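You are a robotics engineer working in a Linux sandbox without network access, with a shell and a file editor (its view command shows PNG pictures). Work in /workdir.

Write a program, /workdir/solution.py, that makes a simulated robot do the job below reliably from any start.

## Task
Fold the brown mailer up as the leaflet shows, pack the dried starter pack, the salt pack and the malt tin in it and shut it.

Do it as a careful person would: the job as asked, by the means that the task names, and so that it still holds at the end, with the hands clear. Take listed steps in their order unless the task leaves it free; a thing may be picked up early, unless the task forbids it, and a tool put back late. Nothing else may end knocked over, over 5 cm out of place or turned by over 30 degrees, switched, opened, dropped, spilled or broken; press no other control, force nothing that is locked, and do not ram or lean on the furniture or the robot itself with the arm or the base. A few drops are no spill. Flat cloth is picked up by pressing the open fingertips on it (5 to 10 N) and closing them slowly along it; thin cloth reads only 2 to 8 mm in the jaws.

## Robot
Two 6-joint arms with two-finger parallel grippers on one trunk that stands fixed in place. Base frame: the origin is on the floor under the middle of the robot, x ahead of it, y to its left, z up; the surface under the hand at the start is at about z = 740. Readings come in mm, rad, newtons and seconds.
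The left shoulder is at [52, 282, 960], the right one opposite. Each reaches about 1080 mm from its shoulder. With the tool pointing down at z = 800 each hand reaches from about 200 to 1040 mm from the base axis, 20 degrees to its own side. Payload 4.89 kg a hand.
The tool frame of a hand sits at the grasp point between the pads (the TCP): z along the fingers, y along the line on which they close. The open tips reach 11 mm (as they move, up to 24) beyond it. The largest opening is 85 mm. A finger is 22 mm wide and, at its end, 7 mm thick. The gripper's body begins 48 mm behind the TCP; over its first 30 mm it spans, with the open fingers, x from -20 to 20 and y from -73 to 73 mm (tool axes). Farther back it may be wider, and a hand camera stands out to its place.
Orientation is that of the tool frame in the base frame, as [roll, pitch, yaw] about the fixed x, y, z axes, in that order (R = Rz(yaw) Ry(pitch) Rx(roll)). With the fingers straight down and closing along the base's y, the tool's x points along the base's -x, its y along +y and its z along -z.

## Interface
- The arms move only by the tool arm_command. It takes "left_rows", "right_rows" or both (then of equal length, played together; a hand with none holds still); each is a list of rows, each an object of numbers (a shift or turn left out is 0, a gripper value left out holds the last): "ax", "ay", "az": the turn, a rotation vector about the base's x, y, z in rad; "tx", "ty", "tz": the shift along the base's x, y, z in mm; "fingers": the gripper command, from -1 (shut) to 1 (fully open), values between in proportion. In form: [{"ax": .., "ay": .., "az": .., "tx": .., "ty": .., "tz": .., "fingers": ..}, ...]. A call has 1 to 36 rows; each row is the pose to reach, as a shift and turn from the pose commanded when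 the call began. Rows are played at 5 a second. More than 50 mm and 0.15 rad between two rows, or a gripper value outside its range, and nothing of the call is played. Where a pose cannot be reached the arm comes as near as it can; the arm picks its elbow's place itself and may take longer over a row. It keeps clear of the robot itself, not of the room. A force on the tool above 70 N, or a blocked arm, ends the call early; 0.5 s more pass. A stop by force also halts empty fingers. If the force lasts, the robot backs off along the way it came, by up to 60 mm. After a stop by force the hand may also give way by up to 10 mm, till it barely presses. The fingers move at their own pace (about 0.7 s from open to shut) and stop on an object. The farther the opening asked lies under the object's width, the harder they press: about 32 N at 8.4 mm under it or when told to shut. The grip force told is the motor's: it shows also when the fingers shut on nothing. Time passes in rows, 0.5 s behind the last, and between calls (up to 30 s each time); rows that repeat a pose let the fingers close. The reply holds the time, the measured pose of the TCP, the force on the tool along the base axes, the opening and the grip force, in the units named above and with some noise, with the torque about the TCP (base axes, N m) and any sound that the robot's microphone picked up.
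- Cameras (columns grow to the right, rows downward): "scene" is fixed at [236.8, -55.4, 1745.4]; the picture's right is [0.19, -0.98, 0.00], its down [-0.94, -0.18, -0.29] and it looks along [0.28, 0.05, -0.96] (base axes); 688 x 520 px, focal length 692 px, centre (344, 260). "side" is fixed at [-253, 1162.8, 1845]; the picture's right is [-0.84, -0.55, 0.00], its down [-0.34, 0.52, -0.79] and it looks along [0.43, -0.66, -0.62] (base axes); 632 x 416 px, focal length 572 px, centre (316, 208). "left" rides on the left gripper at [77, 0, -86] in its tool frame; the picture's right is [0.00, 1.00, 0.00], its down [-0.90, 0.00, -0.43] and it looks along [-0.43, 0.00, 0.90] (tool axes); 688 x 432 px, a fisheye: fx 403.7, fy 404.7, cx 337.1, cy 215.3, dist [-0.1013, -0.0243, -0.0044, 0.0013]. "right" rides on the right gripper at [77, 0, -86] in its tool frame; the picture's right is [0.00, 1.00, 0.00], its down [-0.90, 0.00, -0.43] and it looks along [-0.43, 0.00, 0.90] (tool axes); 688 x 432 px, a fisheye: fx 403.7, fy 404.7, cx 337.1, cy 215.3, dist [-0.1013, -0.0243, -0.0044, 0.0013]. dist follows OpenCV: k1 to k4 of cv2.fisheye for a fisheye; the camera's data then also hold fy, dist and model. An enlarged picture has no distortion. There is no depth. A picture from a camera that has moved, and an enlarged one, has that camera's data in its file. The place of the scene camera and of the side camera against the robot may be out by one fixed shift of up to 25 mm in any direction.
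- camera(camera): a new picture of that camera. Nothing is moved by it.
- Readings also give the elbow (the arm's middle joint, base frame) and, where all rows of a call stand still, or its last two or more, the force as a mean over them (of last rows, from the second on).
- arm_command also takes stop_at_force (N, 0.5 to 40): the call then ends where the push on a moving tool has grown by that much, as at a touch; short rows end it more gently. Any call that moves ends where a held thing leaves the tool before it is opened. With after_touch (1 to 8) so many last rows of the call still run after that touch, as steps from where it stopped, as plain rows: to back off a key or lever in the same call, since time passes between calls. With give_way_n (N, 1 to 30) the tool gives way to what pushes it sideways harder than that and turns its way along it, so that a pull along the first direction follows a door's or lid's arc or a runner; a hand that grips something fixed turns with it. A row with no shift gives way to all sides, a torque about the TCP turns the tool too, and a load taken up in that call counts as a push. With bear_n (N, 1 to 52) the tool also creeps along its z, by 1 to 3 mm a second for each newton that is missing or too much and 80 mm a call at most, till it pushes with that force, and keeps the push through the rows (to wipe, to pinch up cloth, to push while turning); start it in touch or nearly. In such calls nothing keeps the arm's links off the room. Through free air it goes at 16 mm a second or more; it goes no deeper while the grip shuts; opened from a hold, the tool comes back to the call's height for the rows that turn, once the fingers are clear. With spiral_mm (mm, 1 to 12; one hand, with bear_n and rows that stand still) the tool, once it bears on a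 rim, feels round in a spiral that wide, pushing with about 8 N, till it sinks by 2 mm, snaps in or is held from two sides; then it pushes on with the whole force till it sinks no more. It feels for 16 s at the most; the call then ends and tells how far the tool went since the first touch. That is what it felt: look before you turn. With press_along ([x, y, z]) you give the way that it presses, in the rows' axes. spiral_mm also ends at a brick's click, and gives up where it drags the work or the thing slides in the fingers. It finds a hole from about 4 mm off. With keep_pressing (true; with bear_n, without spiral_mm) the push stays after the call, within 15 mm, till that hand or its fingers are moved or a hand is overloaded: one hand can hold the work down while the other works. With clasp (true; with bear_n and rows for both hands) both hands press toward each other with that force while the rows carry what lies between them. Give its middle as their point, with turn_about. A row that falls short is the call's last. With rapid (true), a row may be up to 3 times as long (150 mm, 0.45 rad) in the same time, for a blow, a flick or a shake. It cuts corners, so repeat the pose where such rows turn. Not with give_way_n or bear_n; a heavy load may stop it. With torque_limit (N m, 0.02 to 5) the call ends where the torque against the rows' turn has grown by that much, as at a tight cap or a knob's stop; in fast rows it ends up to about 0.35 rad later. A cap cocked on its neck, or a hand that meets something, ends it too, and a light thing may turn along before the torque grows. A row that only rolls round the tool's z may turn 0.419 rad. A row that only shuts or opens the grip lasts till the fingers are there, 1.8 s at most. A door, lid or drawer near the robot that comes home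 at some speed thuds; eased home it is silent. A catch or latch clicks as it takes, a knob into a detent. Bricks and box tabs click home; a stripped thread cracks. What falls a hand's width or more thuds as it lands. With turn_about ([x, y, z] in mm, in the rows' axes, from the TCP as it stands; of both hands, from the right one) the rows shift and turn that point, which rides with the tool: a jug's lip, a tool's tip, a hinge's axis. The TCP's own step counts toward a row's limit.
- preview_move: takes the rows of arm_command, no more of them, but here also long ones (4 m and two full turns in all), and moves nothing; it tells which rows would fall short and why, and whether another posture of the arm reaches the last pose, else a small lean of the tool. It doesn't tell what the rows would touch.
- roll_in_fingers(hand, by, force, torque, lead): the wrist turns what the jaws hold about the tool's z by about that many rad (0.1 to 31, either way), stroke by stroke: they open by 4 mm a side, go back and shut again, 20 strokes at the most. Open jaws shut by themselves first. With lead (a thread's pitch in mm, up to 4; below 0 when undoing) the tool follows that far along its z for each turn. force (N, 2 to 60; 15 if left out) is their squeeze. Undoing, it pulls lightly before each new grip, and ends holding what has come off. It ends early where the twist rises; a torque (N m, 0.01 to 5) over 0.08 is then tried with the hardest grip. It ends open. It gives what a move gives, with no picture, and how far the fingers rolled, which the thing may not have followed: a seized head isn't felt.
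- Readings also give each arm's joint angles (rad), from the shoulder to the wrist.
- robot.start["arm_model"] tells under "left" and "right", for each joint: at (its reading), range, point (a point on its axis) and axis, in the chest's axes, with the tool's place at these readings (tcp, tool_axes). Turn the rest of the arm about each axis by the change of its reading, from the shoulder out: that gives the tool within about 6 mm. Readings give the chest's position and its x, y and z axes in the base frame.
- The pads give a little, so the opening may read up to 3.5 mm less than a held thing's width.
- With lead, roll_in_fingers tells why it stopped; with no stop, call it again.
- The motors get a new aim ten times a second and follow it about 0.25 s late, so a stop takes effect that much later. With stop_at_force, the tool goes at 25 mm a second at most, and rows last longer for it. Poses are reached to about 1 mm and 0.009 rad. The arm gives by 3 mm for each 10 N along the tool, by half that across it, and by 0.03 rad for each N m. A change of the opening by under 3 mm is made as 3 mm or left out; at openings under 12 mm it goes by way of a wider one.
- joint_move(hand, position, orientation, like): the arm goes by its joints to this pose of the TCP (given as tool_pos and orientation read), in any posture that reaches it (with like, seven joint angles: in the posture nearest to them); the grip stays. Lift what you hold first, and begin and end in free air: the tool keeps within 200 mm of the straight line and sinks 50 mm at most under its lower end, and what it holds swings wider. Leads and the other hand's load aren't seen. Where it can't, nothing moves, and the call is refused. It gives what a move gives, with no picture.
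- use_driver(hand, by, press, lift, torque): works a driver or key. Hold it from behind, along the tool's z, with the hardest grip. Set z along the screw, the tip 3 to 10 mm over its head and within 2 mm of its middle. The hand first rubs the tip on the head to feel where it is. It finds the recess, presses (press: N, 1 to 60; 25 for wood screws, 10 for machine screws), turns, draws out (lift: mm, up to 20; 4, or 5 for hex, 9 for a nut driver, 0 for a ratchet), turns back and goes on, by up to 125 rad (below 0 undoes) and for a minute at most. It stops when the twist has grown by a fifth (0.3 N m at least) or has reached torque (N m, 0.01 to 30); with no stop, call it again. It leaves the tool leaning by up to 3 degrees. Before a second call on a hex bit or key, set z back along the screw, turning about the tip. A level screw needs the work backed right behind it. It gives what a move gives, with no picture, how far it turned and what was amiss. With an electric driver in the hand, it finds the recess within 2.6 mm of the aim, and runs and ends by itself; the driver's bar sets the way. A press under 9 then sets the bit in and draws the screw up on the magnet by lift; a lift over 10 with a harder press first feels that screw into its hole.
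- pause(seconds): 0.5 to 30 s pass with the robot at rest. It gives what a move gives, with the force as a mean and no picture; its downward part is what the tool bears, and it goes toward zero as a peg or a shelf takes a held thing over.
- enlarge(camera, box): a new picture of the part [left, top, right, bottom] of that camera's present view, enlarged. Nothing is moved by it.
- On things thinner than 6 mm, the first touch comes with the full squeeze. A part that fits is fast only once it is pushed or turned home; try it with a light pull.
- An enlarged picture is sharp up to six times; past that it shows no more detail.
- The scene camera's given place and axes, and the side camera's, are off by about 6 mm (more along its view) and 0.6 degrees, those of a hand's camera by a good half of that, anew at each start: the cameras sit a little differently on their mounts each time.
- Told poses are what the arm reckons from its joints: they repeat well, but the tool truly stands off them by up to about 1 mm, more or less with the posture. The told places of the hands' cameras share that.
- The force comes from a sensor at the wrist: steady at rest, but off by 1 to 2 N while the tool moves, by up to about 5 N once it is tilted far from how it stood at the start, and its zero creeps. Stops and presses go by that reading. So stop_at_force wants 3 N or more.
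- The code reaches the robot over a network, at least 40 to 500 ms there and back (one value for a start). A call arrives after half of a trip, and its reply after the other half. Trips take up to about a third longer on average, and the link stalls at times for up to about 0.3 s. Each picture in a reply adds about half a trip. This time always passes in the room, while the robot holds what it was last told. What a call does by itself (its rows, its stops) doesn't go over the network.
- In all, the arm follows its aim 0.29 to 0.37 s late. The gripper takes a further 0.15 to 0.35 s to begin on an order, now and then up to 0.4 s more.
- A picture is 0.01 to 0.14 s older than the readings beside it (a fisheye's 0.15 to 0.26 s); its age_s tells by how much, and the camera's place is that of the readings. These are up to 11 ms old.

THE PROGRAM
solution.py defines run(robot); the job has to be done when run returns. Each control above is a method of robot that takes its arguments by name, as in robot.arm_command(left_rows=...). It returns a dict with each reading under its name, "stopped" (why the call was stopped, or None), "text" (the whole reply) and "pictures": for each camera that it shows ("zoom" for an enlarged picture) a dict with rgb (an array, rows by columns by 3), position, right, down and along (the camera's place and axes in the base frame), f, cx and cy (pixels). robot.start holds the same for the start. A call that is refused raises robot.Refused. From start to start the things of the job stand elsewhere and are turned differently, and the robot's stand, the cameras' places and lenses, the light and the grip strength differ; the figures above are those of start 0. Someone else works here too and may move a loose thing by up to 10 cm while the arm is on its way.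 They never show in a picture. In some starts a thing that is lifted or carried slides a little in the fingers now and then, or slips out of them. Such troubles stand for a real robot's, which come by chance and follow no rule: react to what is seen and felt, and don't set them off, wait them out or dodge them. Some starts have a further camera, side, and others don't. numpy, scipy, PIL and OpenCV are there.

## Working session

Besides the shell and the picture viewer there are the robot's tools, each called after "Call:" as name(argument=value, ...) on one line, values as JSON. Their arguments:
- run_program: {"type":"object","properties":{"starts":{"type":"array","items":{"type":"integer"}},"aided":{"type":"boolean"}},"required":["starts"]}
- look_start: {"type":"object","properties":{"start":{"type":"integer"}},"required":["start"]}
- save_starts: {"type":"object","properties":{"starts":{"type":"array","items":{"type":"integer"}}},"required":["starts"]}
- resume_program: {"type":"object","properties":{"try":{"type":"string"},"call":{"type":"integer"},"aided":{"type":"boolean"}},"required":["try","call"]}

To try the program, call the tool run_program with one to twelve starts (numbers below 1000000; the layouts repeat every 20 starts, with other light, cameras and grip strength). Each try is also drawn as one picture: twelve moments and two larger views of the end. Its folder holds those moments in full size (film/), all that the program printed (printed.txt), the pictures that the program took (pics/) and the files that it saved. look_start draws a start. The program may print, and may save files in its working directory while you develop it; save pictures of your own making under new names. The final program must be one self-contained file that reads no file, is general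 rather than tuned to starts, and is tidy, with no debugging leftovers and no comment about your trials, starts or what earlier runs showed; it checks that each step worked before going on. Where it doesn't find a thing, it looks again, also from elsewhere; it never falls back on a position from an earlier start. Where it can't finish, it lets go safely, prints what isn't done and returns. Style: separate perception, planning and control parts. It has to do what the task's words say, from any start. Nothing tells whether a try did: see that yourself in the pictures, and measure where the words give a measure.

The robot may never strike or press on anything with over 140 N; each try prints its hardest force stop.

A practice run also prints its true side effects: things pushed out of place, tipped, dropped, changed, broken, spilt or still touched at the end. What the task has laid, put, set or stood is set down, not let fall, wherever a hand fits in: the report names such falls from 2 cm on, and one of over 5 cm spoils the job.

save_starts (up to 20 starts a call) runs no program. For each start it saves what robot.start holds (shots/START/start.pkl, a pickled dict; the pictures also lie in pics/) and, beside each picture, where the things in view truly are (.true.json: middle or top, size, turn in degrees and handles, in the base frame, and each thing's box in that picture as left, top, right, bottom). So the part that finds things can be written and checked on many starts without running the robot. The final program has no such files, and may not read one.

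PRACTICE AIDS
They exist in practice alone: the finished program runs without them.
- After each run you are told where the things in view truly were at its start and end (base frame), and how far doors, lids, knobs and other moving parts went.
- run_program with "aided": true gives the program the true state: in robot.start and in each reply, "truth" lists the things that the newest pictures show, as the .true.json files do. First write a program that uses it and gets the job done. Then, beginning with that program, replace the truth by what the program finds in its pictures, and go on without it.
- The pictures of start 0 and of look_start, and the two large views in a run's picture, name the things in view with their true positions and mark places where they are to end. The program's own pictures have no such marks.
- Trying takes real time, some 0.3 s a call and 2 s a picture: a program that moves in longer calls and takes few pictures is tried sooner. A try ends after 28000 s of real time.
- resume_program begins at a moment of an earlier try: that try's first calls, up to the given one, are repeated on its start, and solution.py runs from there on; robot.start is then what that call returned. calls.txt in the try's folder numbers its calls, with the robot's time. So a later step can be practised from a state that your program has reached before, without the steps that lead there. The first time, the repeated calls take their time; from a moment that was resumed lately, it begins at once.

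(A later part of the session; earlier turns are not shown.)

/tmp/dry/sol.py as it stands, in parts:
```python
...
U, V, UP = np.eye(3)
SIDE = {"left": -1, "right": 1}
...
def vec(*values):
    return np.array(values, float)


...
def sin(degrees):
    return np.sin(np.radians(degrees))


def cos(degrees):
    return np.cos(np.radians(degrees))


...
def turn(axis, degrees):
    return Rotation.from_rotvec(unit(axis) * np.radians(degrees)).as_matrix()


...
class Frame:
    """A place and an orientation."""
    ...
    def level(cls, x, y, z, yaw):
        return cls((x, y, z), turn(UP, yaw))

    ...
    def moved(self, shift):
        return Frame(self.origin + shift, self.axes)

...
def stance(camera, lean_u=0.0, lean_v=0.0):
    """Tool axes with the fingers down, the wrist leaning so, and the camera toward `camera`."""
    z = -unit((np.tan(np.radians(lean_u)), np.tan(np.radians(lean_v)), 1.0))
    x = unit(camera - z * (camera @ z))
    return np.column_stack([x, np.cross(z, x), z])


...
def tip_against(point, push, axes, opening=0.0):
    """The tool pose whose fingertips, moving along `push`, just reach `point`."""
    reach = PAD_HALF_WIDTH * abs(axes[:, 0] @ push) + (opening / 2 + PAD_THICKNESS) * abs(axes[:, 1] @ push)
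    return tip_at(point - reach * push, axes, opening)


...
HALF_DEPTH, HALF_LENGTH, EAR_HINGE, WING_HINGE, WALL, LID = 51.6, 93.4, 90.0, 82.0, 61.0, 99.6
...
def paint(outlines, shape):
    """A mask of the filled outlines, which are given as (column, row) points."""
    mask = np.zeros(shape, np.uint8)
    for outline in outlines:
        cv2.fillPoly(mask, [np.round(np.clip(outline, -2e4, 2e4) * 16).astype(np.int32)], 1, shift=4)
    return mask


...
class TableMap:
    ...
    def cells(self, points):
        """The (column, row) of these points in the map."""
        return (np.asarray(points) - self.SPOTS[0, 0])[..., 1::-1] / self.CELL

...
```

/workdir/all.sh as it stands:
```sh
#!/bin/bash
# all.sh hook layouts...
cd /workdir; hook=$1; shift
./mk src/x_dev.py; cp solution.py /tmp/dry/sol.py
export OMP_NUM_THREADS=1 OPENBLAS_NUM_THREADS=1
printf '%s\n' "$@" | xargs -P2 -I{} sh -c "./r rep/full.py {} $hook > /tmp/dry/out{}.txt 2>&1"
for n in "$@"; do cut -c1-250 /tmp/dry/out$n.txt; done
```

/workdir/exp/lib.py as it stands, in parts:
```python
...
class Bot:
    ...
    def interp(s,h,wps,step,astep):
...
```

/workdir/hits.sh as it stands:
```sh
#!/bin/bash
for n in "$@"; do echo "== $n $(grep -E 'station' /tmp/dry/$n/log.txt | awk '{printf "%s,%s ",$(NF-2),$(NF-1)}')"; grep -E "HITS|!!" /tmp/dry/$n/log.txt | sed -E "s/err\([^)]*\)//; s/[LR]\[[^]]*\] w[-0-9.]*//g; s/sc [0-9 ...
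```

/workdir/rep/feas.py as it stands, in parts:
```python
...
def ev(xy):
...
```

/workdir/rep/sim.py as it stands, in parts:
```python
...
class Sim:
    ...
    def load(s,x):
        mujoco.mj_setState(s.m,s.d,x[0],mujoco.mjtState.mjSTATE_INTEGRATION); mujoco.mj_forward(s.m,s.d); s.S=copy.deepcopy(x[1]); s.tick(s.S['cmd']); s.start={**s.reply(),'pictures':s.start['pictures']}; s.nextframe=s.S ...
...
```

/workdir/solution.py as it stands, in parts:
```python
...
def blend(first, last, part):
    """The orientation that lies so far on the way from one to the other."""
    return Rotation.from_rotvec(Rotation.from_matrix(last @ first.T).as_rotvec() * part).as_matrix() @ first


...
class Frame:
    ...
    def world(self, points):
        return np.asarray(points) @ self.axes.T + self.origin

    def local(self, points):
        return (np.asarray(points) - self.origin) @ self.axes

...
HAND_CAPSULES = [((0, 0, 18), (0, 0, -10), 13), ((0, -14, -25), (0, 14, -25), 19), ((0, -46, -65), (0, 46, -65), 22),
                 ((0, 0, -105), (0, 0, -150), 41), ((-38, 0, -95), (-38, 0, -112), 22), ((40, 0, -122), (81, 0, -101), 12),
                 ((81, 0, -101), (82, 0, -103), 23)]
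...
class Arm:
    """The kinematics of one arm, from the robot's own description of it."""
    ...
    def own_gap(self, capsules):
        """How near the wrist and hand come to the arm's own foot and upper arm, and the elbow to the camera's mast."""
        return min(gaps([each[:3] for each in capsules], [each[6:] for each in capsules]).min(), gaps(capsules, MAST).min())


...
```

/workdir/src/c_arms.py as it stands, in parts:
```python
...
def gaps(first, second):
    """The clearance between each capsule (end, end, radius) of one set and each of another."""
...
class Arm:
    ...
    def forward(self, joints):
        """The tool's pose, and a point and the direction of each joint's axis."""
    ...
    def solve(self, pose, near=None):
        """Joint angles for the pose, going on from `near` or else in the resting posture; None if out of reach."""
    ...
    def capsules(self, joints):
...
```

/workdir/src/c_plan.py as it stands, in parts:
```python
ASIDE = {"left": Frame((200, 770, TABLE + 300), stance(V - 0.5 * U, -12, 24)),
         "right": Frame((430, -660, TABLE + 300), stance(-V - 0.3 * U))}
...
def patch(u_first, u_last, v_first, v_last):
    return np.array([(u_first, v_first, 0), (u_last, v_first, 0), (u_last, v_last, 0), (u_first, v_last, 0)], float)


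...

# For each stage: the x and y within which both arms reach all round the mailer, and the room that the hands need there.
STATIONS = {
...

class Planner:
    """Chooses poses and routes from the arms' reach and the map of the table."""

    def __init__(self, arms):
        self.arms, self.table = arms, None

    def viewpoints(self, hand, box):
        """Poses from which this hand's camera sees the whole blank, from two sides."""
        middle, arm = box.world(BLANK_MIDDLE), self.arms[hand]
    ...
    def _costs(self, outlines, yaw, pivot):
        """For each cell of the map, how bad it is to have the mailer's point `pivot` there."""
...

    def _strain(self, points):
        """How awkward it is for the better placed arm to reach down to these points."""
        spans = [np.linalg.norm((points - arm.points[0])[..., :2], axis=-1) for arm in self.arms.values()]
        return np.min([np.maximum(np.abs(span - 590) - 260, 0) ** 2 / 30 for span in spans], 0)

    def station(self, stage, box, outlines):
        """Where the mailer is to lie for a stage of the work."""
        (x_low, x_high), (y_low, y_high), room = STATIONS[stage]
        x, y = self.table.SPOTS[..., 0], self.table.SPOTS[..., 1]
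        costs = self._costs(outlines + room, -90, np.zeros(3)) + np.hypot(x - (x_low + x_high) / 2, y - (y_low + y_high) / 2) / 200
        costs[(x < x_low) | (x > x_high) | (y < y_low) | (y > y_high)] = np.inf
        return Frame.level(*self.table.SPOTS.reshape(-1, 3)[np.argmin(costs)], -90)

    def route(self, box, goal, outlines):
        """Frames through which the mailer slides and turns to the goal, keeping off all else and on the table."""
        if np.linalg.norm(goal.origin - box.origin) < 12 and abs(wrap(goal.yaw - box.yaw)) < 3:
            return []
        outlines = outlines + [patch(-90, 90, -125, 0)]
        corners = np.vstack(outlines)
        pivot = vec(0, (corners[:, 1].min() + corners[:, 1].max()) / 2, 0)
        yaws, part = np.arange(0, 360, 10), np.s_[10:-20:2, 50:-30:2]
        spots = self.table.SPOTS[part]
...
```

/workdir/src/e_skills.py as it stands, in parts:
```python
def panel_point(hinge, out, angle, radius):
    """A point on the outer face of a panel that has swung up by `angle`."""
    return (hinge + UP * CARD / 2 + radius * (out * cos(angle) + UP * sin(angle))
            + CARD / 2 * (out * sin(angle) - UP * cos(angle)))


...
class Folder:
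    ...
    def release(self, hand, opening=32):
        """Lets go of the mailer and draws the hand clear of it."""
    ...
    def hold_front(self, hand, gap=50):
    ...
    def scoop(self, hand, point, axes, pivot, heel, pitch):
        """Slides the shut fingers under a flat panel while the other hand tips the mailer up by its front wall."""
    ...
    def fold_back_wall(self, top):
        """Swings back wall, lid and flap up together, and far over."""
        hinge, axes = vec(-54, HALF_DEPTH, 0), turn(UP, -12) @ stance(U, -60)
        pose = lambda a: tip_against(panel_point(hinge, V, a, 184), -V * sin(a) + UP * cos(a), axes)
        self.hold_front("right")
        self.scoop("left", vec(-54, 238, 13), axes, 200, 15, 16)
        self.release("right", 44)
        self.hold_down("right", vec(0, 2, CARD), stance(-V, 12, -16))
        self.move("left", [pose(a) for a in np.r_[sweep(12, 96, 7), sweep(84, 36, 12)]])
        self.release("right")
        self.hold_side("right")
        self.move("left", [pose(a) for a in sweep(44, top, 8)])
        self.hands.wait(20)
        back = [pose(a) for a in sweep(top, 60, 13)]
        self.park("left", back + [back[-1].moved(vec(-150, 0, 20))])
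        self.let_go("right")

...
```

```bash
cd /workdir && cat src/b_vision.py
```

```text
# ======================================================================================
# Perception: colours, outlines and the estimate of where things are
# ======================================================================================

TABLE, ROBOT_FRONT = 740.0, 160.0
CAMERAS = ("scene", "left", "right")


def ramp(values, zero, one):
    return np.clip((values - zero) / (one - zero), 0, 1)


def plane_grid(centre, half, cell, z):
    """Points of a level plane round `centre`, x growing with the first index and y with the second."""
    x, y = (c + cell * np.arange(-int(h / cell), int(h / cell) + 1) for c, h in zip(centre, np.broadcast_to(half, 2)))
    return np.stack(np.broadcast_arrays(x[:, None], y[None, :], z), -1)


def paint(outlines, shape):
    """A mask of the filled outlines, which are given as (column, row) points."""
    mask = np.zeros(shape, np.uint8)
    for outline in outlines:
        cv2.fillPoly(mask, [np.round(np.clip(outline, -2e4, 2e4) * 16).astype(np.int32)], 1, shift=4)
    return mask


def sample(image, pixels):
    """The image's values at these (column, row) points; zero outside it."""
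    return ndimage.map_coordinates(image, [pixels[..., 1], pixels[..., 0]], order=1)


class View:
    """A picture, with its colours told apart from those of the table's wood."""

    def __init__(self, camera, picture, error):
        self.camera, self.picture, self.error = camera, picture, error
        self.told = Frame(picture["position"], np.column_stack([picture[k] for k in ("right", "down", "along")]))
        self.shape = picture["rgb"].shape[:2]
        logs = np.log(cv2.GaussianBlur(picture["rgb"].astype(np.float32), (0, 0), 0.9) + 6)
        self.red, self.yellow, self.light = self._against_table(logs[..., 0] - logs[..., 1], logs[..., 1] - logs[..., 2], logs[..., 1])
        self.table = ramp(self.red, 0.036, 0.018) * (self.red > -0.04) * (np.abs(self.yellow) < 0.1) * (self.light > -1.1)
        self.card = ramp(self.red, 0.018, 0.036) * (self.red < 0.3) * (np.abs(self.yellow - 0.14) < 0.2) * (self.light > -1.7)

    def _against_table(self, red, yellow, light):
        """The wood's hue drifts with its brightness; this follows that drift and takes it out."""
        pixels = self.project(plane_grid((480, 100), (260, 700), 7, TABLE).reshape(-1, 3))
        pixels = pixels[self.holds(pixels)]
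        if len(pixels) < 100:
            return red - 9, yellow - 9, light - 9
        values = np.column_stack([sample(each, pixels) for each in (red, yellow, light)])
        some = values[::len(values) // 500 + 1]
        alike = np.exp(-np.sum(((some[:, None] - some) / (0.02, 0.04, 0.15)) ** 2, -1))
        usual = some[np.argmax(alike.sum(1) * np.exp(3 * some[:, 2]) * ramp(some[:, 1], 0.08, 0.18))]
        curve = {0: usual}
        for step in [*range(1, 12), *range(-1, -22, -1)]:
            guess = curve[step - np.sign(step)] * (1, 1, 0) + (0, 0, usual[2] + 0.05 * step)
            near = values[np.all(np.abs(values - guess) < (0.02, 0.05, 0.025), axis=1)]
            curve[step] = np.r_[np.median(near[:, :2], axis=0), guess[2]] if len(near) > 25 else guess
            curve[step][0] = min(curve[step][0], usual[0] + 0.04)
        reds, yellows, lights = np.array([curve[step] for step in sorted(curve)]).T
        return red - np.interp(light, lights, reds), yellow - np.interp(light, lights, yellows), light - usual[2]

    def pose(self, error=None):
        """Where the camera truly is; the error of a hand's camera rides with it."""
        error = self.error if error is None else error
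        mount = np.eye(3) if self.camera == "scene" else self.told.axes
        spin = Rotation.from_rotvec(mount @ np.radians(error[3:])).as_matrix()
        return Frame(self.told.origin + mount @ error[:3], spin @ self.told.axes)

    def project(self, points, error=None):
        local, lens = self.pose(error).local(points), self.picture
        if lens.get("model") == "fisheye":
            radius = np.hypot(local[..., 0], local[..., 1]) + 1e-9
            angle = np.minimum(np.arctan2(radius, local[..., 2]), 1.25)
            scale = angle * np.polyval([*lens["dist"][::-1], 1], angle ** 2) / radius
        else:
            scale = 1 / np.maximum(local[..., 2], 1)
        return local[..., :2] * scale[..., None] * (lens["f"], lens.get("fy", lens["f"])) + (lens["cx"], lens["cy"]) - 0.5

    def holds(self, pixels):
        return np.all((pixels > 3) & (pixels < np.array(self.shape[::-1]) - 4), axis=-1)

    def evidence(self, name):
        """For each pixel: 1 where it looks like this thing, -1 where like its ground, 0 where like neither."""
        if name == "mailer":
            return self.card - self.table
        if name == "malt tin":
            thing = (self.red > 0.33) & (self.yellow < 0.12) & (self.light > -2.2)
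        elif name == "salt pack":
            thing = (self.red < -0.17) & (self.yellow < -0.33) & (self.light > -2.0)
        else:
            thing = ramp(self.red, -0.008, -0.022) * (self.red > -0.13) * (np.abs(self.yellow) < 0.1) * (self.light > -0.9)
        return thing - (self.table + self.card) * (1 - thing)

    def search(self, name, outlines, near, reach, yaws, cell):
        """Scores a shape at the places round the frame `near`, turned by each of the yaws."""
        eye, level = self.pose().origin, near.origin[2] + outlines[-1][0, 2]

        def shadow(yaw):
            shapes = [(near * Frame.level(0, 0, 0, yaw)).world(each) for each in outlines]
            return [(eye + (p - eye) * ((level - eye[2]) / (p[:, 2:] - eye[2])) - near.origin)[:, 1::-1] / cell for p in shapes]

        shadows = [shadow(yaw) for yaw in yaws]
        half = int(max(np.abs(np.vstack(each)).max() for each in shadows)) + 8
        spots = plane_grid(near.origin[:2], np.asarray(reach) + half * cell + 0.01, cell, level)
        flat = sample(self.evidence(name), self.project(spots)).astype(np.float32)
        scores = []
        for each in shadows:
            inside = paint([outline + half for outline in each], (2 * half + 1,) * 2)
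            rim = cv2.dilate(inside, np.ones((13, 13), np.uint8)) - inside
            pattern = (0.6 * inside / inside.sum() - 0.4 * rim / rim.sum()).astype(np.float32)
            scores.append(cv2.matchTemplate(flat, pattern, cv2.TM_CCORR))
        return Matches(np.array(scores), near, yaws, cell)


class Matches:
    """The scores of a search, by yaw and place."""

    def __init__(self, scores, near, yaws, cell):
        self.scores, self.near, self.yaws, self.cell = scores, near, yaws, cell
        self.middle = np.array(scores.shape) // 2

    def best(self):
        """The frame that fits best and its score. The next call gives the best one elsewhere."""
        k, i, j = np.unravel_index(np.argmax(self.scores), self.scores.shape)
        score, far = float(self.scores[k, i, j]), int(40 / self.cell)
        self.scores[:, max(i - far, 0):i + far, max(j - far, 0):j + far] = -1
        shift = vec(i - self.middle[1], j - self.middle[2], 0) * self.cell
        return (self.near * Frame.level(0, 0, 0, self.yaws[k])).moved(shift), score

    def unmoved(self):
        """The best score close to the frame round which was searched."""
        return float(self.scores[tuple(slice(m - 1, m + 2) for m in self.middle)].max())


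class Tracker:
    """A Kalman estimate of the mailer's pose and creases together with how each camera truly sits.

    It is measured by the edges at which the card stands out against the table."""

    POSE, ANGLES, SHAPE = slice(0, 6), slice(6, 6 + len(CREASES)), 6 + len(CREASES)
    ENDS = np.cumsum([len(face) for name in PANELS for face in FLAT_FACES[name]])

    def __init__(self):
        self.state = np.zeros(self.SHAPE + 6 * len(CAMERAS))
        spread = [0] * self.SHAPE + [16] * 3 + [0.6] * 3 + ([3] * 3 + [0.35] * 3) * 2
        self.covariance = np.diag(np.square(spread))
        self.locked = set()

    @property
    def frame(self):
        return Frame.level(*self.state[:2], TABLE, self.state[5])

    def angle(self, crease):
        return self.state[6 + CREASES.index(crease)]

    def error(self, camera, state=None):
        first = self.SHAPE + 6 * CAMERAS.index(camera)
        return (self.state if state is None else state)[first:first + 6]

    def outlines(self, state=None):
        state = self.state if state is None else state
        pose = Frame(state[:3] + UP * TABLE, turn(UP, state[5]) @ Rotation.from_euler("xy", state[3:5], degrees=True).as_matrix())
        return [pose.world(face) for face in mailer_faces(state[self.ANGLES])]

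    def _reset(self, index, value, spread):
        self.state[index] = value
        self.covariance[index, :] = self.covariance[:, index] = 0
        self.covariance[index, index] = spread ** 2

    def put(self, frame, spread=5.0):
        """Starts anew from a rough place of the mailer."""
        for index, pair in enumerate(zip((*frame.origin[:2], 0, 0, 0, frame.yaw), (spread, spread, 0.4, 0.25, 0.25, spread / 3))):
            self._reset(index, *pair)
        for crease in CREASES:
            self.expect(crease, self.angle(crease), 1.5 if abs(self.angle(crease)) < 20 or crease in self.locked else 5.0)

    def expect(self, crease, angle, spread):
        self._reset(6 + CREASES.index(crease), angle, spread)

    def agreement(self, views, state):
        """How much more card than table lies inside the mailer's outline, in square millimetres."""
        outlines, total = self.outlines(state), 0.0
        for view in views:
            mask = paint([view.project(each) for each in outlines], view.shape)
            pixel = np.linalg.norm(view.told.origin - self.frame.origin) / view.picture["f"]
            total += np.sum(view.evidence("mailer")[mask > 0]) * pixel ** 2
        return total

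    def scan(self, views, crease):
        """Finds the angle of one crease from afar; where the pictures don't tell, the expected one stays."""
        index, expected = 6 + CREASES.index(crease), self.angle(crease)
        angles = np.r_[expected, np.arange(0, 101, 7)]
        states = np.tile(self.state, (len(angles), 1))
        states[:, index] = angles
        scores = [self.agreement(views, state) - 6 * abs(state[index] - expected) for state in states]
        self.expect(crease, angles[int(np.argmax(scores))], 5.0)

    def _edges(self, view, state, narrowing):
        """Outline points that lie on the silhouette: how far off the seen edge is, and how the state moves them."""
        place = lambda points, at: view.project(points, self.error(view.camera, at))
        outlines = self.outlines(state)
        drawn = [place(each, state) for each in outlines]
        mask = paint([each * 3 + 1 for each in drawn], (view.shape[0] * 3, view.shape[1] * 3))
        pixels = np.vstack(drawn)
        normals = np.vstack([np.roll(each, -1, 0) - np.roll(each, 1, 0) for each in drawn])[:, ::-1] * (1, -1)
        normals /= np.linalg.norm(normals, axis=1, keepdims=True) + 1e-9
        clear = lambda side: sum(sample(mask, (pixels + side * far * normals) * 3 + 1) for far in (0.7, 3, 6)) == 0
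        outward = clear(1).astype(int) - clear(-1)
        chosen = np.flatnonzero((outward != 0) & view.holds(pixels))
        pixels, normals = pixels[chosen], normals[chosen] * outward[chosen, None]
        points = np.vstack(outlines)[chosen]
        rates = np.zeros((len(chosen), len(state)))
        for index in range(len(state)):
            nudged = state + 0.05 * (np.arange(len(state)) == index)
            moved = np.vstack(self.outlines(nudged))[chosen] if index < self.SHAPE else points
            rates[:, index] = np.sum((place(moved, nudged) - pixels) * normals, 1) / 0.05
        span = np.clip(3 * narrowing * np.sqrt(np.sum(rates @ self.covariance * rates, 1)), 3, 40)

        offsets, evidence = np.arange(-44, 44.1, 0.5), view.evidence("mailer")
        across = pixels[:, None] + normals[:, None] * offsets[:, None]
        profile = np.mean([sample(evidence, across + (normals[:, ::-1] * (side, -side))[:, None]) for side in (-1.5, 0, 1.5)], 0)
        inner = ndimage.correlate1d(profile, np.r_[np.linspace(1, 2, 7), np.zeros(8)] / 10.5)
        outer = ndimage.correlate1d(profile, np.r_[np.zeros(8), np.linspace(2, 1, 7)] / 10.5)
        strength = (inner - outer) * (inner > 0.4) * (outer < -0.4) * (np.abs(offsets) <= span[:, None])
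        best = np.argmax(strength * (1 - 0.3 * (offsets / span[:, None]) ** 2), 1)
        seen = strength[np.arange(len(best)), best] > 0
        scale = view.picture["f"] / np.linalg.norm(points - view.told.origin, axis=1)
        weights = seen / (2 * scale + 2) ** 2 / (1 + (offsets[best] / np.maximum(span / 3, 1.2)) ** 2)
        return rates, offsets[best], weights, seen

    def update(self, views):
        """Fits the estimate to these pictures; returns the length of edge (mm) that bears it out."""
        self.covariance[self.SHAPE:, self.SHAPE:] += np.diag(np.square([0.1] * 3 + [0.01] * 3 + ([0.35] * 3 + [0.04] * 3) * 2))
        known, state = np.linalg.inv(self.covariance), self.state.copy()
        for narrowing in (1, 0.8, 0.6, 0.4, 0.25, 0.15, 0.1, 0.05):
            rates, offsets, weights, seen = (np.concatenate(each) for each in zip(*[self._edges(view, state, narrowing) for view in views]))
            information = known + rates.T * weights @ rates
            state += np.linalg.solve(information, rates.T @ (weights * offsets) + known @ (self.state - state))
        length = 5.0 * np.sum(seen & (np.abs(offsets) < 2))
        if length < 400:
            raise Trouble("the mailer is not where it was expected")
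        self.state[:], self.covariance = state, np.linalg.inv(information)
        return length


class TableMap:
    """Where the table is free, where its near edge runs and where the leaflet bars the way."""

    CELL = 8.0
    SPOTS = plane_grid((520, 150), (440, 650), CELL, TABLE)

    def __init__(self, views, mailer, things):
        x, y = self.SPOTS[..., 0], self.SPOTS[..., 1]
        seen = lambda mask: np.max([sample(mask(view), view.project(self.SPOTS)) for view in views], 0) > 0.5
        cover = lambda outlines: paint([self.cells(each) for each in outlines], x.shape) > 0
        own = ndimage.binary_dilation(cover(mailer), iterations=2)
        self.edge = self._near_edge(seen(lambda view: view.table * (view.light > -0.35)) | own)
        free = ndimage.median_filter(seen(lambda view: view.table) | own | (x < self.edge + 12), 3)
        free &= ~cover(things) & (x > ROBOT_FRONT)
        self.clearance = self.CELL * (ndimage.distance_transform_edt(free) - ndimage.distance_transform_edt(~free)).astype(np.float32)
        broad = ndimage.binary_opening(ndimage.binary_closing(~free, iterations=3), np.ones((5, 15)))
        self.back = x[broad & (np.abs(y - 200) < 170) & (x > self.edge + 250)].min(initial=x.max())

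    def cells(self, points):
        """The (column, row) of these points in the map."""
        return (np.asarray(points) - self.SPOTS[0, 0])[..., 1::-1] / self.CELL

    def _near_edge(self, table):
        """For each cell, the x of the straight line at which the table begins."""
        x, y = self.SPOTS[..., 0], self.SPOTS[..., 1]
        lines = [first + slope * y for first in np.arange(120, 480, 4) for slope in np.arange(-0.04, 0.05, 0.02)]
        return max(lines, key=lambda line: np.sum(table * ((np.abs(x - line - 20) < 20) * 1.0 - (np.abs(x - line + 20) < 20))))


class Eyes:
    """Takes the pictures and finds the mailer and the things in them."""

    def __init__(self, robot):
        self.robot, self.tracker = robot, Tracker()
        self.scene = None

    def view(self, camera):
        view = View(camera, self.robot.camera(camera=camera)["pictures"][camera], self.tracker.error(camera))
        if camera == "scene":
            self.scene = view
        return view

    def zoom(self, point, width):
        """An enlarged scene picture, so many millimetres wide, round a point."""
        size = np.array(self.scene.shape[::-1])
        box = size * min(1, width * self.scene.picture["f"] / np.linalg.norm(point - self.scene.told.origin) / size[0])
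        corner = np.clip(self.scene.project(point) - box / 2, 0, size - box)
        picture = self.robot.enlarge(camera="scene", box=[int(each) for each in (*corner, *(corner + box))])["pictures"]["zoom"]
        return View("scene", picture, self.tracker.error("scene"))

    def _match_mailer(self, view, near, reach, span):
        outlines = mailer_faces(self.tracker.state[Tracker.ANGLES])[::2]
        return view.search("mailer", outlines[::-1], near, reach, np.arange(-span, span + 1, 3.0), 4)

    def seek_mailer(self):
        """The mailer's rough place, anywhere on the table."""
        frame, score = self._match_mailer(self.view("scene"), Frame.level(470, 200, TABLE, 0), (320, 450), 180).best()
        if score < 0.4:
            raise Trouble("the mailer was not found")
        return frame

    def gauge_hand(self, hand, rough, first):
        """Learns from a picture of the flat blank how this hand's camera sits."""
        view = self.view(hand)
        if first:
            self.tracker.put(self._match_mailer(view, rough, 70, 6).best()[0])
        self.tracker.update([view])

    def gauge_scene(self, rough):
        """Learns how the scene camera sits, in whose newest picture the blank seemed to lie at `rough`."""
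        self.tracker.error("scene")[:2] += (self.tracker.frame.origin - rough.origin)[:2]
        self.tracker.update([self.scene])

    def measure_mailer(self, expected, cameras, creases):
        """The mailer's exact place. The creases named may stand at any angle, the others about as before."""
        views = [self.zoom(expected.world((0, 40, 40)), 600)] + [self.view(camera) for camera in cameras]
        before = {crease: self.tracker.angle(crease) for crease in creases}

        def settle(frame):
            self.tracker.put(frame)
            for crease, angle in before.items():
                self.tracker.expect(crease, angle, 5.0)
            for crease in creases:
                self.tracker.scan(views, crease)

        settle(expected)
        matches = self._match_mailer(views[0], expected, 130, 45)
        unmoved, (elsewhere, score) = matches.unmoved(), matches.best()
        if score > unmoved + 0.06:
            settle(elsewhere)
        self.tracker.update(views)
        return self.tracker.frame

    def match_thing(self, view, name, near, reach, cell):
        outlines = [thing_outline(name, z) for z in np.linspace(0, THING_HEIGHT, 4)]
        return view.search(name, outlines, near, reach, np.arange(-90, 90, 2.0 * cell) if THINGS[name][1] else [0], cell)

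    def seek_thing(self, name):
        """Likely places of a thing anywhere in the newest scene picture, the likeliest first."""
        matches = self.match_thing(self.scene, name, Frame.level(480, 50, TABLE, -90), (320, 500), 2.5)
        places = [matches.best() for _ in range(3)]
        return [frame for frame, score in places if score > max(0.3, places[0][1] - 0.25)]

    def measure_thing(self, name, near):
        """The thing's exact place as the right hand's camera sees it, or None."""
        view = self.view("right")
        rough = self.match_thing(view, name, near, 130, 2.5).best()[0]
        frame, score = self.match_thing(view, name, rough, 10, 1.0).best()
        return frame if score > 0.45 else None

    def sees_inside(self, name, box):
        """Whether the thing lies in the box."""
        view = self.zoom(box.world((0, 0, 30)), 320)
        frame, score = self.match_thing(view, name, box.moved(UP * CARD), 80, 2.0).best()
        return score > 0.3 and bool(np.all(np.abs(box.local(frame.origin)[:2]) < (72, 38)))
```

```bash
cd /workdir && python3 - <<'E'
import re
p='src/e_skills.py'; s=open(p).read()
old=s[s.index("        hinge, axes = vec(-54, HALF_DEPTH, 0), turn(UP, -12)"):s.index("        self.release(\"right\", 44)")]
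new='''        hinge = vec(-54, HALF_DEPTH, 0)
        axes = lambda a: turn(UP, -np.interp(a, (75, 140), (12, 55))) @ stance(U, -60)
        pose = lambda a: tip_against(panel_point(hinge, V, a, 184), -V * sin(a) + UP * cos(a), axes(a))
        self.hold_front("right")
        self.scoop("left", vec(-54, 238, 13), axes(0), 200, 15, 16)
'''
s=s.replace(old,new); open(p,'w').write(s)
p='src/c_plan.py'; s=open(p).read()
old=s[s.index("    def _strain(self, points):"):s.index("    def station(self")]
new='''    def _strain(self, points):
        """How awkward it is for the better placed arm to reach down to these points."""
        left, right = self.arms["left"], self.arms["right"]
        away = lambda point: np.linalg.norm((points - point)[..., :2], axis=-1)
        shoulder = left.forward(left.solve(ASIDE["left"]))[1][1]
        with_right = np.max([np.abs(away(right.points[0]) - 580) - 280, 225 - away(shoulder)], 0)
        return np.maximum(np.minimum(with_right, 345 - away(left.points[0])), 0) ** 2 / 10

'''
s=s.replace(old,new); open(p,'w').write(s)
E
cat /tmp/g3.py; cat rep/full.py; ./all.sh "" 1 18; ./hits.sh 1 18
```

```text
import pickle,numpy as np,sys
exec(open('/workdir/solution.py').read().split('# ---------------- development')[0])
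np.set_printoptions(precision=0,suppress=True,linewidth=200)
st=pickle.load(open('/workdir/shots/18/start.pkl','rb')); arms={h:Arm(st,h) for h in SIDE}; P=Planner(arms)
T=TableMap.__new__(TableMap); vars(T).update(pickle.load(open('/tmp/dry/18/map44.pkl','rb'))); P.table=T
ang=np.zeros(16); ang[0]=58; sh=mailer_faces(ang)[::2]; box=Frame.level(448,196,740,131); goal=P.station('walls',box,sh); R=P.route(box,goal,sh)
for f in [box]+R:
    o=[]
    for h in SIDE:
        idle=arms[OTHER[h]]; ic=idle.capsules(idle.solve(ASIDE[OTHER[h]]))
        for side in (1,-1):
            q=arms[h].solve(f*slide_pinch(side))
            if q is None: o.append('-'); continue
            c=arms[h].capsules(q); o.append('%s q6=%d own%d oth%d'%(h[0],np.degrees(q[5]),arms[h].own_gap(c),gaps(c,ic).min()))
    print(f.origin[:2],round(f.yaw),'%.0f'%P._costs(sh,f.yaw,np.zeros(3))[tuple(np.round(T.cells(f.origin)[::-1]).astype(int))],' | '.join(o))
"""Runs solution.py on the stand-in with pictures: full.py layout [hook.py]; leaves /tmp/dry/N/log.txt, rec.pkl, film.png"""
from seen import *
import runpy,os,time
np.set_printoptions(precision=1,suppress=True,linewidth=200)
n=int(sys.argv[1]); os.makedirs(f'/tmp/dry/{n}',exist_ok=True); os.chdir(f'/tmp/dry/{n}'); os.system('rm -f map*.pkl'); s=Seen(n); t0=time.time()
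G={'__name__':'x'}; exec(compile(open('/tmp/dry/sol.py').read(),'solution.py','exec'),G); REC=[]; S={}
old=G.get('tweak')
def tweak(j,spy):
    S['j']=j; S['spy']=spy; say=spy.say
    def say2(*a):
        h={' '.join(map(str,k)) for k in s.S['hits']}; s.S['hits']={}; m=s.S['maxf']; s.S['maxf']=0
        say(*a,*(['HITS',h] if h else []),*(['maxF %.0f'%m] if m>25 else []))
        if a[0]=='look': s.snap(str(spy.n))
    spy.say=say2
    if old: old(j,spy)
G['tweak']=tweak; track=s.track
def tr(aim):
    j=S.get('j')
    if j and j.box and j.steps: REC.append((j.steps[0][0],dict(j.folder.doing),sys._getframe(5).f_code.co_name,(j.box.origin,j.box.axes),dict(aim),{h:s.S['q'][h].copy() for h in H}))
    track(aim)
    for h in H if j else ():
        A=j.hands.arms[h]; g=A.own_gap(A.capsules(s.S['q'][h]))
        if g<40: s.S['hits'].setdefault((h,'self',int(g//20*20)),0)
s.track=tr; s.view=[((-550,-450,380),(0,20,70),dict(fov=46,W=300,Hh=220))]
if len(sys.argv)>2: exec(open(sys.argv[2]).read())
G['run'](s); pickle.dump(REC,open('rec.pkl','wb')); s.frames and s.sheet('film.png',5,30)
r=s.reply(); b=r['truth'][0]; B=G['Frame'].level(*b['centre'],b['yaw'])
print(n,'sim %.0f real %.0f'%(s.S['t'],time.time()-t0),{k:round(v) for k,v in s.angles().items() if abs(v-90)>4},[B.local(t['centre']).round() for t in r['truth'][1:4]])
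The mailer is folded, packed and shut.
1 sim 683 real 78 {} [array([-50.,   6.,  10.]), array([ 6.,  7., 10.]), array([55., 27., 10.])]
The mailer is folded, packed and shut.
18 sim 683 real 78 {} [array([-50.,   4.,  10.]), array([ 4.,  7., 10.]), array([53., 27., 10.])]
== 1 392,238 448,262 464,198 
== 18 320,238 432,278 464,198 
```

```bash
cd /workdir && export OMP_NUM_THREADS=1 OPENBLAS_NUM_THREADS=1 && ./r rep/feas.py walls "range(280,460,20)" "range(100,341,40)"; grep -E "plan|station|slide|look" /tmp/dry/18/log.txt | cut -c1-150 | head -14
```

```text
86     100                  140                  180                  220                  260                  300                  340                 
280   -7 lown:travel        6 lown:travel       27 lown:travel        6 arm:travel       -25 arm:travel       -54 arm:travel       -78 arm:travel     
300   14 lown:travel       29 lown:travel       49 arm:travel        13 arm:travel       -20 arm:travel       -50 arm:travel       -64 arm:travel     
320   39 lown:travel       50 lown:travel       58 arm:travel        22 arm:travel        -9 arm:travel       -37 arm:travel       -50 arm:travel     
340   63 lown:travel       72 lown:travel       66 rown:move         35 arm:travel         4 arm:travel       -19 arm:travel       -30 arm:travel     
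360   76 arm:move          76 arm:move          73 rown:travel       49 arm:travel        21 arm:travel         0 arm:travel       -13 arm:travel     
380   76 arm:move          76 arm:move          76 arm:move          66 arm:travel        39 arm:travel        20 arm:travel        -4 arm:travel     
400   76 arm:move          76 arm:move          76 arm:move          75 rown:travel       57 arm:travel        30 arm:travel         4 arm:travel     
420   76 arm:move          76 arm:move          76 arm:move          76 arm:move          65 arm:travel        39 arm:travel        13 arm:travel     
440   76 arm:move          76 arm:move          76 arm:move          76 arm:move          71 arm:travel        45 arm:travel        20 arm:travel     
  21 t 41 plan left -60 [-1.7 -4.7 -8.7] 
  25 t 49 look 449 197 132 L1585 err(0.2 0.3 -0.1) sc 0.69
  41 t 85 look 448 196 131 L1900 err(0.3 0.4 -0.0) maxF 41 sc 0.91
  44 t 85 station walls 320 238 -90 
  44 t 85 plan slide right 16 of 16 320 238 -90 
  50 t104   slide right err(-0.8 -9.5 0.0) fw=59  
  54 t112 look 329 237 -90 L1640 err(0.1 -0.8 -0.0) sc 0.87
  67 t153 look 328 237 -90 L2335 err(-0.3 -0.7 -0.0) sc 0.74
  91 t216 look 331 234 -91 L3335 err(-0.2 -0.5 -0.0) sc 0.86
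  91 t216 station sides 432 278 -90 
  94 t216 look 331 234 -91 L3450 err(-0.2 -0.6 -0.0) sc 0.88
 100 t222 look 330 234 -91 L1625 err(-0.1 -0.5 0.0) sc 0.69
 105 t230 look 432 278 -90 L1580 err(-0.1 -0.6 0.0) sc 0.68
 116 t255 look 432 278 -90 L1665 err(-0.2 -0.7 0.0) sc 0.68
```

```bash
cd /workdir && export OMP_NUM_THREADS=1 OPENBLAS_NUM_THREADS=1 && cat > /tmp/f2.py <<'E'
import sys
xy=eval(sys.argv[2])
src=open('/workdir/rep/feas.py').read().split("def ev(xy)")[0]; exec(src)
np.set_printoptions(precision=0,suppress=True,linewidth=200)
d=np.r_[xy,740]-end; C={}; prev={h:None for h in SIDE}; Q={}
for i,(r,P) in enumerate(K):
    for h in SIDE:
        far=np.linalg.norm((P[h].origin-end)[:2])>300
        if far and r[1][h]!='aside': C[h]=None; prev[h]=None; continue
        p=P[h] if far else P[h].moved(d); q=arms[h].solve(p,r[5][h] if prev[h] is None else prev[h]); prev[h]=q; C[h]=arms[h].capsules(q)
    if C['left'] and C['right']:
        G=gaps(C['left'],C['right']); G[8:,8:]=999; k=np.unravel_index(G.argmin(),G.shape)
        if G.min()<45: print(i,r[2],r[1],round(G.min()),k,P['left'].origin-end,P['right'].origin-end,C['left'][0][k[0]],C['left'][1][k[0]],C['right'][0][k[1]],C['right'][1][k[1]])
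E
./r /tmp/f2.py walls 320,250
```

```text
29 travel {'left': 'moving', 'right': 'moving'} 25 (np.int64(1), np.int64(14)) [242.  75.  25.] [-17. -17. 130.] [ 60. 420. 960.] [125. 282. 960.] [200. 204. 942.] [198. 203. 943.]
30 travel {'left': 'moving', 'right': 'moving'} 23 (np.int64(1), np.int64(14)) [242.  75.  25.] [-10.  -9.  99.] [ 60. 420. 960.] [125. 282. 960.] [205. 225. 913.] [203. 225. 914.]
31 travel {'left': 'moving', 'right': 'moving'} 40 (np.int64(1), np.int64(14)) [242.  75.  25.] [-7. -7. 70.] [ 60. 420. 960.] [125. 282. 960.] [207. 227. 883.] [206. 227. 885.]
43 travel {'left': 'moving', 'right': 'moving'} 32 (np.int64(1), np.int64(14)) [213.  75. 111.] [-17. -14.  76.] [ 60. 420. 960.] [129. 283. 960.] [198. 220. 890.] [196. 220. 892.]
44 travel {'left': 'moving', 'right': 'moving'} 13 (np.int64(1), np.int64(14)) [213.  75. 111.] [-28. -23. 115.] [ 60. 420. 960.] [129. 283. 960.] [187. 212. 929.] [185. 211. 930.]
```

```bash
cd /workdir && export OMP_NUM_THREADS=1 OPENBLAS_NUM_THREADS=1 && sed -i 's/self.hold_down("right", vec(0, 2, CARD), stance(-V, 12, -16))/self.hold_down("right", vec(8, 2, CARD), stance(0.4 * U - V, 22, -16))/' src/e_skills.py && python3 - <<'E'
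p='/workdir/src/c_plan.py'; s=open(p).read()
old=s[s.index("# For each stage: the x and y"):s.index("class Planner")]
new='''# For each stage: the area in which both arms reach all round the mailer, and the room that the hands need there.
STATIONS = {
    "walls": ([(316, 130), (316, 250), (420, 320), (480, 320), (480, 110), (340, 110)], [patch(-200, 30, 200, 300)]),
    "sides": ([(408, 170), (408, 230), (450, 330), (500, 330), (500, 140), (450, 140)], [patch(-280, 280, -80, 30), patch(-150, 150, 0, 160)]),
    "lid": ([(415, 140), (415, 240), (450, 260), (500, 250), (500, 140)], [patch(-160, 160, -130, 150)]),
}


'''
s=s.replace(old,new)
old=s[s.index("        (x_low, x_high), (y_low"):s.index("    def route(self")]
new='''        (corners, room), spots = STATIONS[stage], self.table.SPOTS
        costs = self._costs(outlines + room, -90, np.zeros(3)) + np.linalg.norm(spots[..., :2] - np.mean(corners, 0), axis=-1) / 200
        costs[paint([self.table.cells(np.insert(corners, 2, 0, axis=1))], costs.shape) == 0] = np.inf
        return Frame.level(*spots.reshape(-1, 3)[np.argmin(costs)], -90)

'''
s=s.replace(old,new); open(p,'w').write(s)
E
./all.sh "" 1 2; ./hits.sh 1 2; ./r rep/feas.py walls "range(300,460,20)" "range(100,341,40)"
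```

```text
The mailer is folded, packed and shut.
1 sim 679 real 77 {} [array([-47.,   6.,  10.]), array([ 7.,  5., 10.]), array([58., 26., 10.])]
The mailer is folded, packed and shut.
2 sim 682 real 77 {} [array([-50.,   4.,  10.]), array([ 4.,  7., 10.]), array([53., 27., 10.])]
== 1 392,206 456,222 456,206 
== 2 344,254 432,302 456,206 
84     100                  140                  180                  220                  260                  300                  340                 
300   14 lown:travel       29 lown:travel       50 lown:travel       50 arm:travel        21 arm:travel        -5 arm:travel       -29 arm:travel     
320   39 lown:travel       50 lown:travel       69 lown:travel       62 rown:travel       38 arm:travel        13 arm:travel       -13 arm:travel     
340   63 lown:travel       72 lown:travel       81 rown:travel       70 rown:travel       56 arm:travel        28 arm:travel         0 arm:travel     
360   87 lown:travel       95 lown:travel       88 rown:travel       77 rown:travel       66 rown:travel       41 arm:travel        14 arm:travel     
380   99                   99                   95 rown:travel       84 rown:travel       72 rown:travel       55 arm:travel        29 arm:travel     
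400   99                   99                   99                   90 rown:travel       79 rown:travel       68 rown:travel       44 arm:travel     
420   99                   99                   99                   97 rown:travel       86 rown:travel       75 rown:travel       60 arm:travel     
440   99                   99                   99                   99                   94 rown:travel       83 rown:travel       70 arm:travel     
```

```bash
cd /workdir && (./all.sh "" 0 3 4 5 6 7 8 9 10 11 12 13 14 15 16 17 18 19 > /tmp/all.txt 2>&1; ./hits.sh 0 3 4 5 6 7 8 9 10 11 12 13 14 15 16 17 18 19 >> /tmp/all.txt) ; grep -v "^The mailer is" /tmp/all.txt | sed -E 's/array//g; s/ +/ /g'
```

```text
Still running in the background as job /tmp/bash_jobs.1000/ec294c495ab3 (pid 7722).
```

```bash
cat /tmp/bash_jobs.1000/ec294c495ab3/stdout
```

```text
0 sim 678 real 87 {} [([-47., 6., 10.]), ([ 8., 5., 10.]), ([58., 26., 10.])]
3 sim 665 real 87 {} [([-50., -0., 10.]), ([ 4., 3., 10.]), ([55., 22., 10.])]
4 sim 670 real 88 {} [([-50., 5., 10.]), ([ 4., 8., 10.]), ([54., 27., 10.])]
5 sim 672 real 90 {} [([-49., 5., 10.]), ([ 6., 6., 10.]), ([55., 27., 10.])]
6 sim 653 real 89 {} [([-49., 3., 10.]), ([ 5., 5., 10.]), ([55., 26., 10.])]
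7 sim 672 real 91 {} [([-47., 5., 10.]), ([ 7., 5., 10.]), ([57., 27., 10.])]
8 sim 682 real 89 {} [([-45., 9., 10.]), ([10., 6., 10.]), ([58., 27., 10.])]
9 sim 672 real 88 {} [([-47., 6., 10.]), ([ 7., 6., 10.]), ([55., 25., 10.])]
10 sim 674 real 91 {} [([-50., 4., 10.]), ([ 5., 6., 10.]), ([55., 26., 10.])]
11 sim 672 real 89 {} [([-50., 4., 10.]), ([ 5., 6., 10.]), ([56., 27., 10.])]
12 sim 670 real 89 {} [([-46., 7., 10.]), ([ 9., 7., 10.]), ([53., 24., 10.])]
13 sim 673 real 89 {} [([-50., 6., 10.]), ([ 5., 9., 10.]), ([53., 27., 10.])]
14 sim 675 real 88 {} [([-44., 9., 10.]), ([10., 7., 10.]), ([55., 26., 10.])]
15 sim 672 real 89 {} [([-48., 5., 10.]), ([ 7., 6., 10.]), ([56., 26., 10.])]
16 sim 682 real 88 {} [([-49., 6., 10.]), ([ 6., 7., 10.]), ([58., 21., 10.])]
17 sim 676 real 87 {} [([-49., 4., 10.]), ([ 6., 6., 10.]), ([55., 27., 10.])]
18 sim 680 real 82 {} [([-48., 6., 10.]), ([ 6., 8., 10.]), ([57., 27., 10.])]
packing the three things: the malt tin was not found
packing the three things: the malt tin was not found
packing the three things: the malt tin was not found
Stopped: the malt tin was not found. Not done: packing the three things; folding the lid's flap and wings; shutting the lid.
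19 sim 424 real 52 {'lid': 6, 'tuck flap': 0, 'left lid wing': 0, 'right lid wing': 0, 'right wall top': 86} [([385., -95., 7.]), ([373., 69., 7.]), ([16182., -1001., 21.])]
== 0 320,206 456,222 456,206 
 238 t449 pick w44.7 HITS {'right self 20'} 
== 3 408,310 456,334 456,142 
== 4 376,206 440,230 456,142 
== 5 392,238 448,286 456,206 
== 6 424,254 472,318 456,206 
== 7 328,206 456,222 456,182 
== 8 416,206 456,222 456,206 
== 9 352,270 496,310 416,206 
== 10 328,214 448,222 456,142 
== 11 408,230 456,286 456,206 
== 12 384,254 504,278 416,206 
 34 t 68 prise_front_wall left fw=60 HITS {'leaflet tuck flap'} maxF 41 
 41 t 83 look 440 240 -108 L1915 HITS {'leaflet tuck flap'} maxF 41 
 48 t 94 carry right fw=85 HITS {'leaflet tuck flap'} 
== 13 336,206 424,222 456,142 
== 14 440,110 504,222 448,206 
 48 t 97 carry right fw=85 HITS {'leaflet tuck flap'} 
== 15 392,206 456,222 456,142 
== 16 320,238 504,334 416,206 
 49 t104 carry left fw=86 HITS {'left self 20'} 
 51 t107 slide left fw=59 HITS {'left self 20'} 
 55 t114 look 329 238 -90 L1755 HITS {'left IK (np.int64(-90), np.int64(-90), np.int64(150), np.int64(60), np.int64(90), np.int64(-30))', 'left IK (np.int64(-60), np.int6
== 17 328,238 456,294 456,206 
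 41 t 84 look 354 225 -90 L1705 HITS {'arms 2 7 30'} maxF 41 
== 18 320,206 424,230 456,206 
== 19 328,206 424,222 
 132 t272 fold_ear right rbe=85 HITS {'right drv malt tin', 'right cpl malt tin', 'right palm malt tin'} maxF 37 
```

```bash
cd /workdir && grep -vE "^ +[0-9]+ t *[0-9]+ +>" /tmp/dry/16/log.txt | head -16 | cut -c1-420; head -12 /tmp/dry/17/log.txt | cut -c1-250; cat > /tmp/foot.py <<'E'
import pickle,numpy as np,cv2
exec(open('/workdir/solution.py').read().split('# ---------------- development')[0])
R=pickle.load(open('/tmp/dry/1/rec.pkl','rb'))
for stage,names in {'walls':['raising the front'],'sides':['folding in the ears','raising the outer','locking'],'lid':['folding the lid','shutting']}.items():
    ext={}
    for r in R:
        if not any(r[0].startswith(n) for n in names): continue
        B=Frame(*r[3])
        for h in SIDE:
            P=Frame(*r[4][h])
            for a,b,rad in HAND_CAPSULES:
                for t in np.linspace(0,1,5):
                    p=B.local(P.world(np.array(a)*(1-t)+np.array(b)*t))
                    if p[2]-rad<24 and np.abs(p[:2]).max()<400:
                        w=np.sqrt(max(rad**2-max(p[2]-24,0)**2,0))
                        for k in range(int((p[1]-w)//30),int((p[1]+w)//30)+1):
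                            e=ext.setdefault(k*30,[999,-999]); e[0]=min(e[0],p[0]-w); e[1]=max(e[1],p[0]+w)
    print(stage,{k:(round(v[0]),round(v[1])) for k,v in sorted(ext.items())})
E
./r /tmp/foot.py
```

```text
  21 t 40 map edge 236 back 712 {'malt': ['622 38 -90'], 'drie': ['515 -210 -155'], 'salt': ['412 5 -20']} sc 0.90,0.27,0.17,0.93,0.40,0.20,0.90,0.19,0.19
  21 t 40 gauged 468 216 32 err(-0.2 0.1 -0.1) [[-15.1, 11.2, 7.3, 0.2, 0.2, -0.2], [0.4, -0.1, -0.9, -0.1, 0.1, -0.1], [0.2, 1.4, 3.5, 0.1, 0.0, 0.0]] 
  21 t 40 plan right -60 [-1.7 -4.7 -8.7] 
  24 t 47   hold_down left err(-0.2 0.1 -0.1) L[ 0.1  0.4 41.3] w-0.0  maxF 41 
  25 t 47 look 468 216 32 L1690 err(-0.2 0.2 -0.1) sc 0.72
  34 t 68   prise_front_wall right err(0.1 -1.3 0.6) fw=59 L[ 0.1  1.1 41.2] w-0.0  maxF 41 
  41 t 83 look 467 218 31 L1880 err(-0.0 0.2 -0.1) maxF 41 sc 0.95
  44 t 83 map edge 236 back 712 {'malt': ['622 38 -90'], 'drie': ['515 -210 -155'], 'salt': ['412 5 -20']} sc 0.90,0.27,0.18,0.92,0.40,0.20,0.90,0.19,0.19
  44 t 83 station walls 320 238 -90 
  44 t 83 plan slide left 29 of 29 320 238 -90 
  49 t104   carry left err(-0.7 -0.7 0.3) fw=86 L[3.6 0.8 7.4] w2.6  HITS {'left self 20'} 
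  51 t107   slide left err(-0.6 -9.7 0.1) fw=59  HITS {'left self 20'} 
  55 t114 look 329 238 -90 L1755 err(-0.3 -0.4 -0.1) HITS {'left IK (np.int64(-90), np.int64(-90), np.int64(150), np.int64(60), np.int64(90), np.int64(-30))', 'left IK (np.int64(-60), np.int64(-90), np.int64(150), np.int64(60), np.int64(90), np.int64(0))', 'left self -120', 'left self -40', 'left self 20', 'left IK (np.int64(-120), np.int64(-90), np.int64(120), np.int64(30), np.int64(90), np.int64(-120))', 'left IK (
  63 t130   hold_front right err(-0.7 -1.3 0.0) fw=87 R[ 0.7  2.7 14.2] w2.6  
  66 t155   fold_front_wall  err(-0.9 -0.0 0.0) lfe=-3 rfe=-3 R[0.  0.3 0.2] w2.6  
  68 t155 look 329 237 -90 L2445 err(0.0 -0.3 0.0) sc 0.74
  21 t 40 map edge 188 back 664 {'malt': ['515 -55 -90'], 'drie': ['282 -65 -45'], 'salt': ['402 -45 -150']} sc 0.84,0.26,0.19,0.84,0.41,0.22,0.90,0.31,0.27
  21 t 40 gauged 352 225 -91 err(0.1 -0.1 0.1) [[21.0, -2.8, -5.1, -0.2, -0.3, 0.1], [-2.7, -1.4, -0.4, 0.0, -0.4, 0.2], [-1.3, 3.2, 2.4, -0.2, 0.0, -0.1]] 
  21 t 40 plan right 60 [ 1.7 -4.7 -8.7] 
  24 t 47   hold_down left err(0.1 -0.1 0.1) L[-0.1  0.4 41.3] w-0.0  maxF 41 
  25 t 47 look 352 225 -91 L1695 err(0.4 -0.2 0.1) sc 0.80
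  34 t 69   prise_front_wall right err(0.2 -2.1 -0.6) fw=59 L[-0.1  1.1 41.2] w-0.0  maxF 41 
  41 t 84 look 354 225 -90 L1705 err(0.2 -0.2 0.1) HITS {'arms 2 7 30'} maxF 41 sc 0.95
  44 t 84 map edge 188 back 656 {'malt': ['515 -55 -90'], 'drie': ['282 -65 -45'], 'salt': ['402 -45 -150']} sc 0.87,0.26,0.19,0.85,0.41,0.22,0.90,0.37,0.34
  44 t 84 station walls 328 238 -90 
  44 t 84 plan slide right 3 of 3 328 238 -90 
  48 t 95   carry right err(0.1 -2.3 0.0) fw=85 R[-0.   5.5 10.5] w2.6  
  50 t 98   slide right err(0.1 -10.4 -0.2) fw=59  
walls {-150: (-73, -47), -120: (-73, -47), -60: (34, 60), -30: (-4, 205), 0: (-13, 205), 30: (-17, 90), 60: (53, 90), 210: (-171, -46), 240: (-249, -46), 270: (-249, -80)}
sides {-120: (-247, 247), -90: (-250, 250), -60: (-396, 396), -30: (-396, 396), 0: (-313, 313), 30: (-250, 250), 60: (-250, 250), 90: (-250, 250), 120: (-238, 238)}
lid {30: (-12, 12), 60: (-12, 12), 90: (-11, 11), 150: (-15, 15), 180: (-15, 15), 210: (-11, 11)}
```

```bash
cd /workdir && cat > /tmp/g4.py <<'E'
import pickle,numpy as np,sys
exec(open('/workdir/solution.py').read().split('# ---------------- development')[0])
np.set_printoptions(precision=0,suppress=True,linewidth=200)
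st=pickle.load(open('/workdir/shots/16/start.pkl','rb')); arms={h:Arm(st,h) for h in SIDE}; A=arms['left']
R=pickle.load(open('/tmp/dry/16/rec.pkl','rb'))
i=[k for k,r in enumerate(R) if r[2]=='carry'][0]
while R[i][4]['left'][0][2]<975: i+=1
first=Frame(*R[i][4]['left']); q=R[i][5]['left']; print(first.origin,np.degrees(q)); last=ASIDE['left']
parts = np.arange(13) / 12
points = first.origin + (last.origin - first.origin) * parts[:, None]
outward = (points - A.points[0]) * (1, 1, 0)
spans = np.linalg.norm(outward, axis=1)
detour = np.maximum(np.minimum(np.interp(parts, (0, 1), spans[[0, -1]]), 430) - spans, 0)
points += outward * (detour / spans)[:, None]
for roll in (0,360,-360):
    qq=q;o=[]
    for p,t in zip(points[1:],parts[1:]):
        qq=A.solve(Frame(p,blend(first.axes,last.axes,t)@turn(UP,roll*t)),qq)
        if qq is None: break
        o.append((round(A.own_gap(A.capsules(qq))),round(np.degrees(qq[5]))))
    print(roll,o)
E
./r /tmp/g4.py
```

```text
[240. 209. 980.] [ 22. -33. 145. 115.  92. 112.]
0 [(137, 94), (143, 72), (132, 46), (39, 14), (11, -19), (73, -50), (119, -76), (164, -98), (203, -117), (233, -133), (247, -147), (262, -160)]
360 [(142, 64), (120, 12), (132, -44), (39, -106), (11, -169)]
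-360 [(145, 124), (148, 132), (133, 136), (39, 135), (11, 131), (73, 130), (118, 134), (164, 142), (203, 153), (233, 167)]
```

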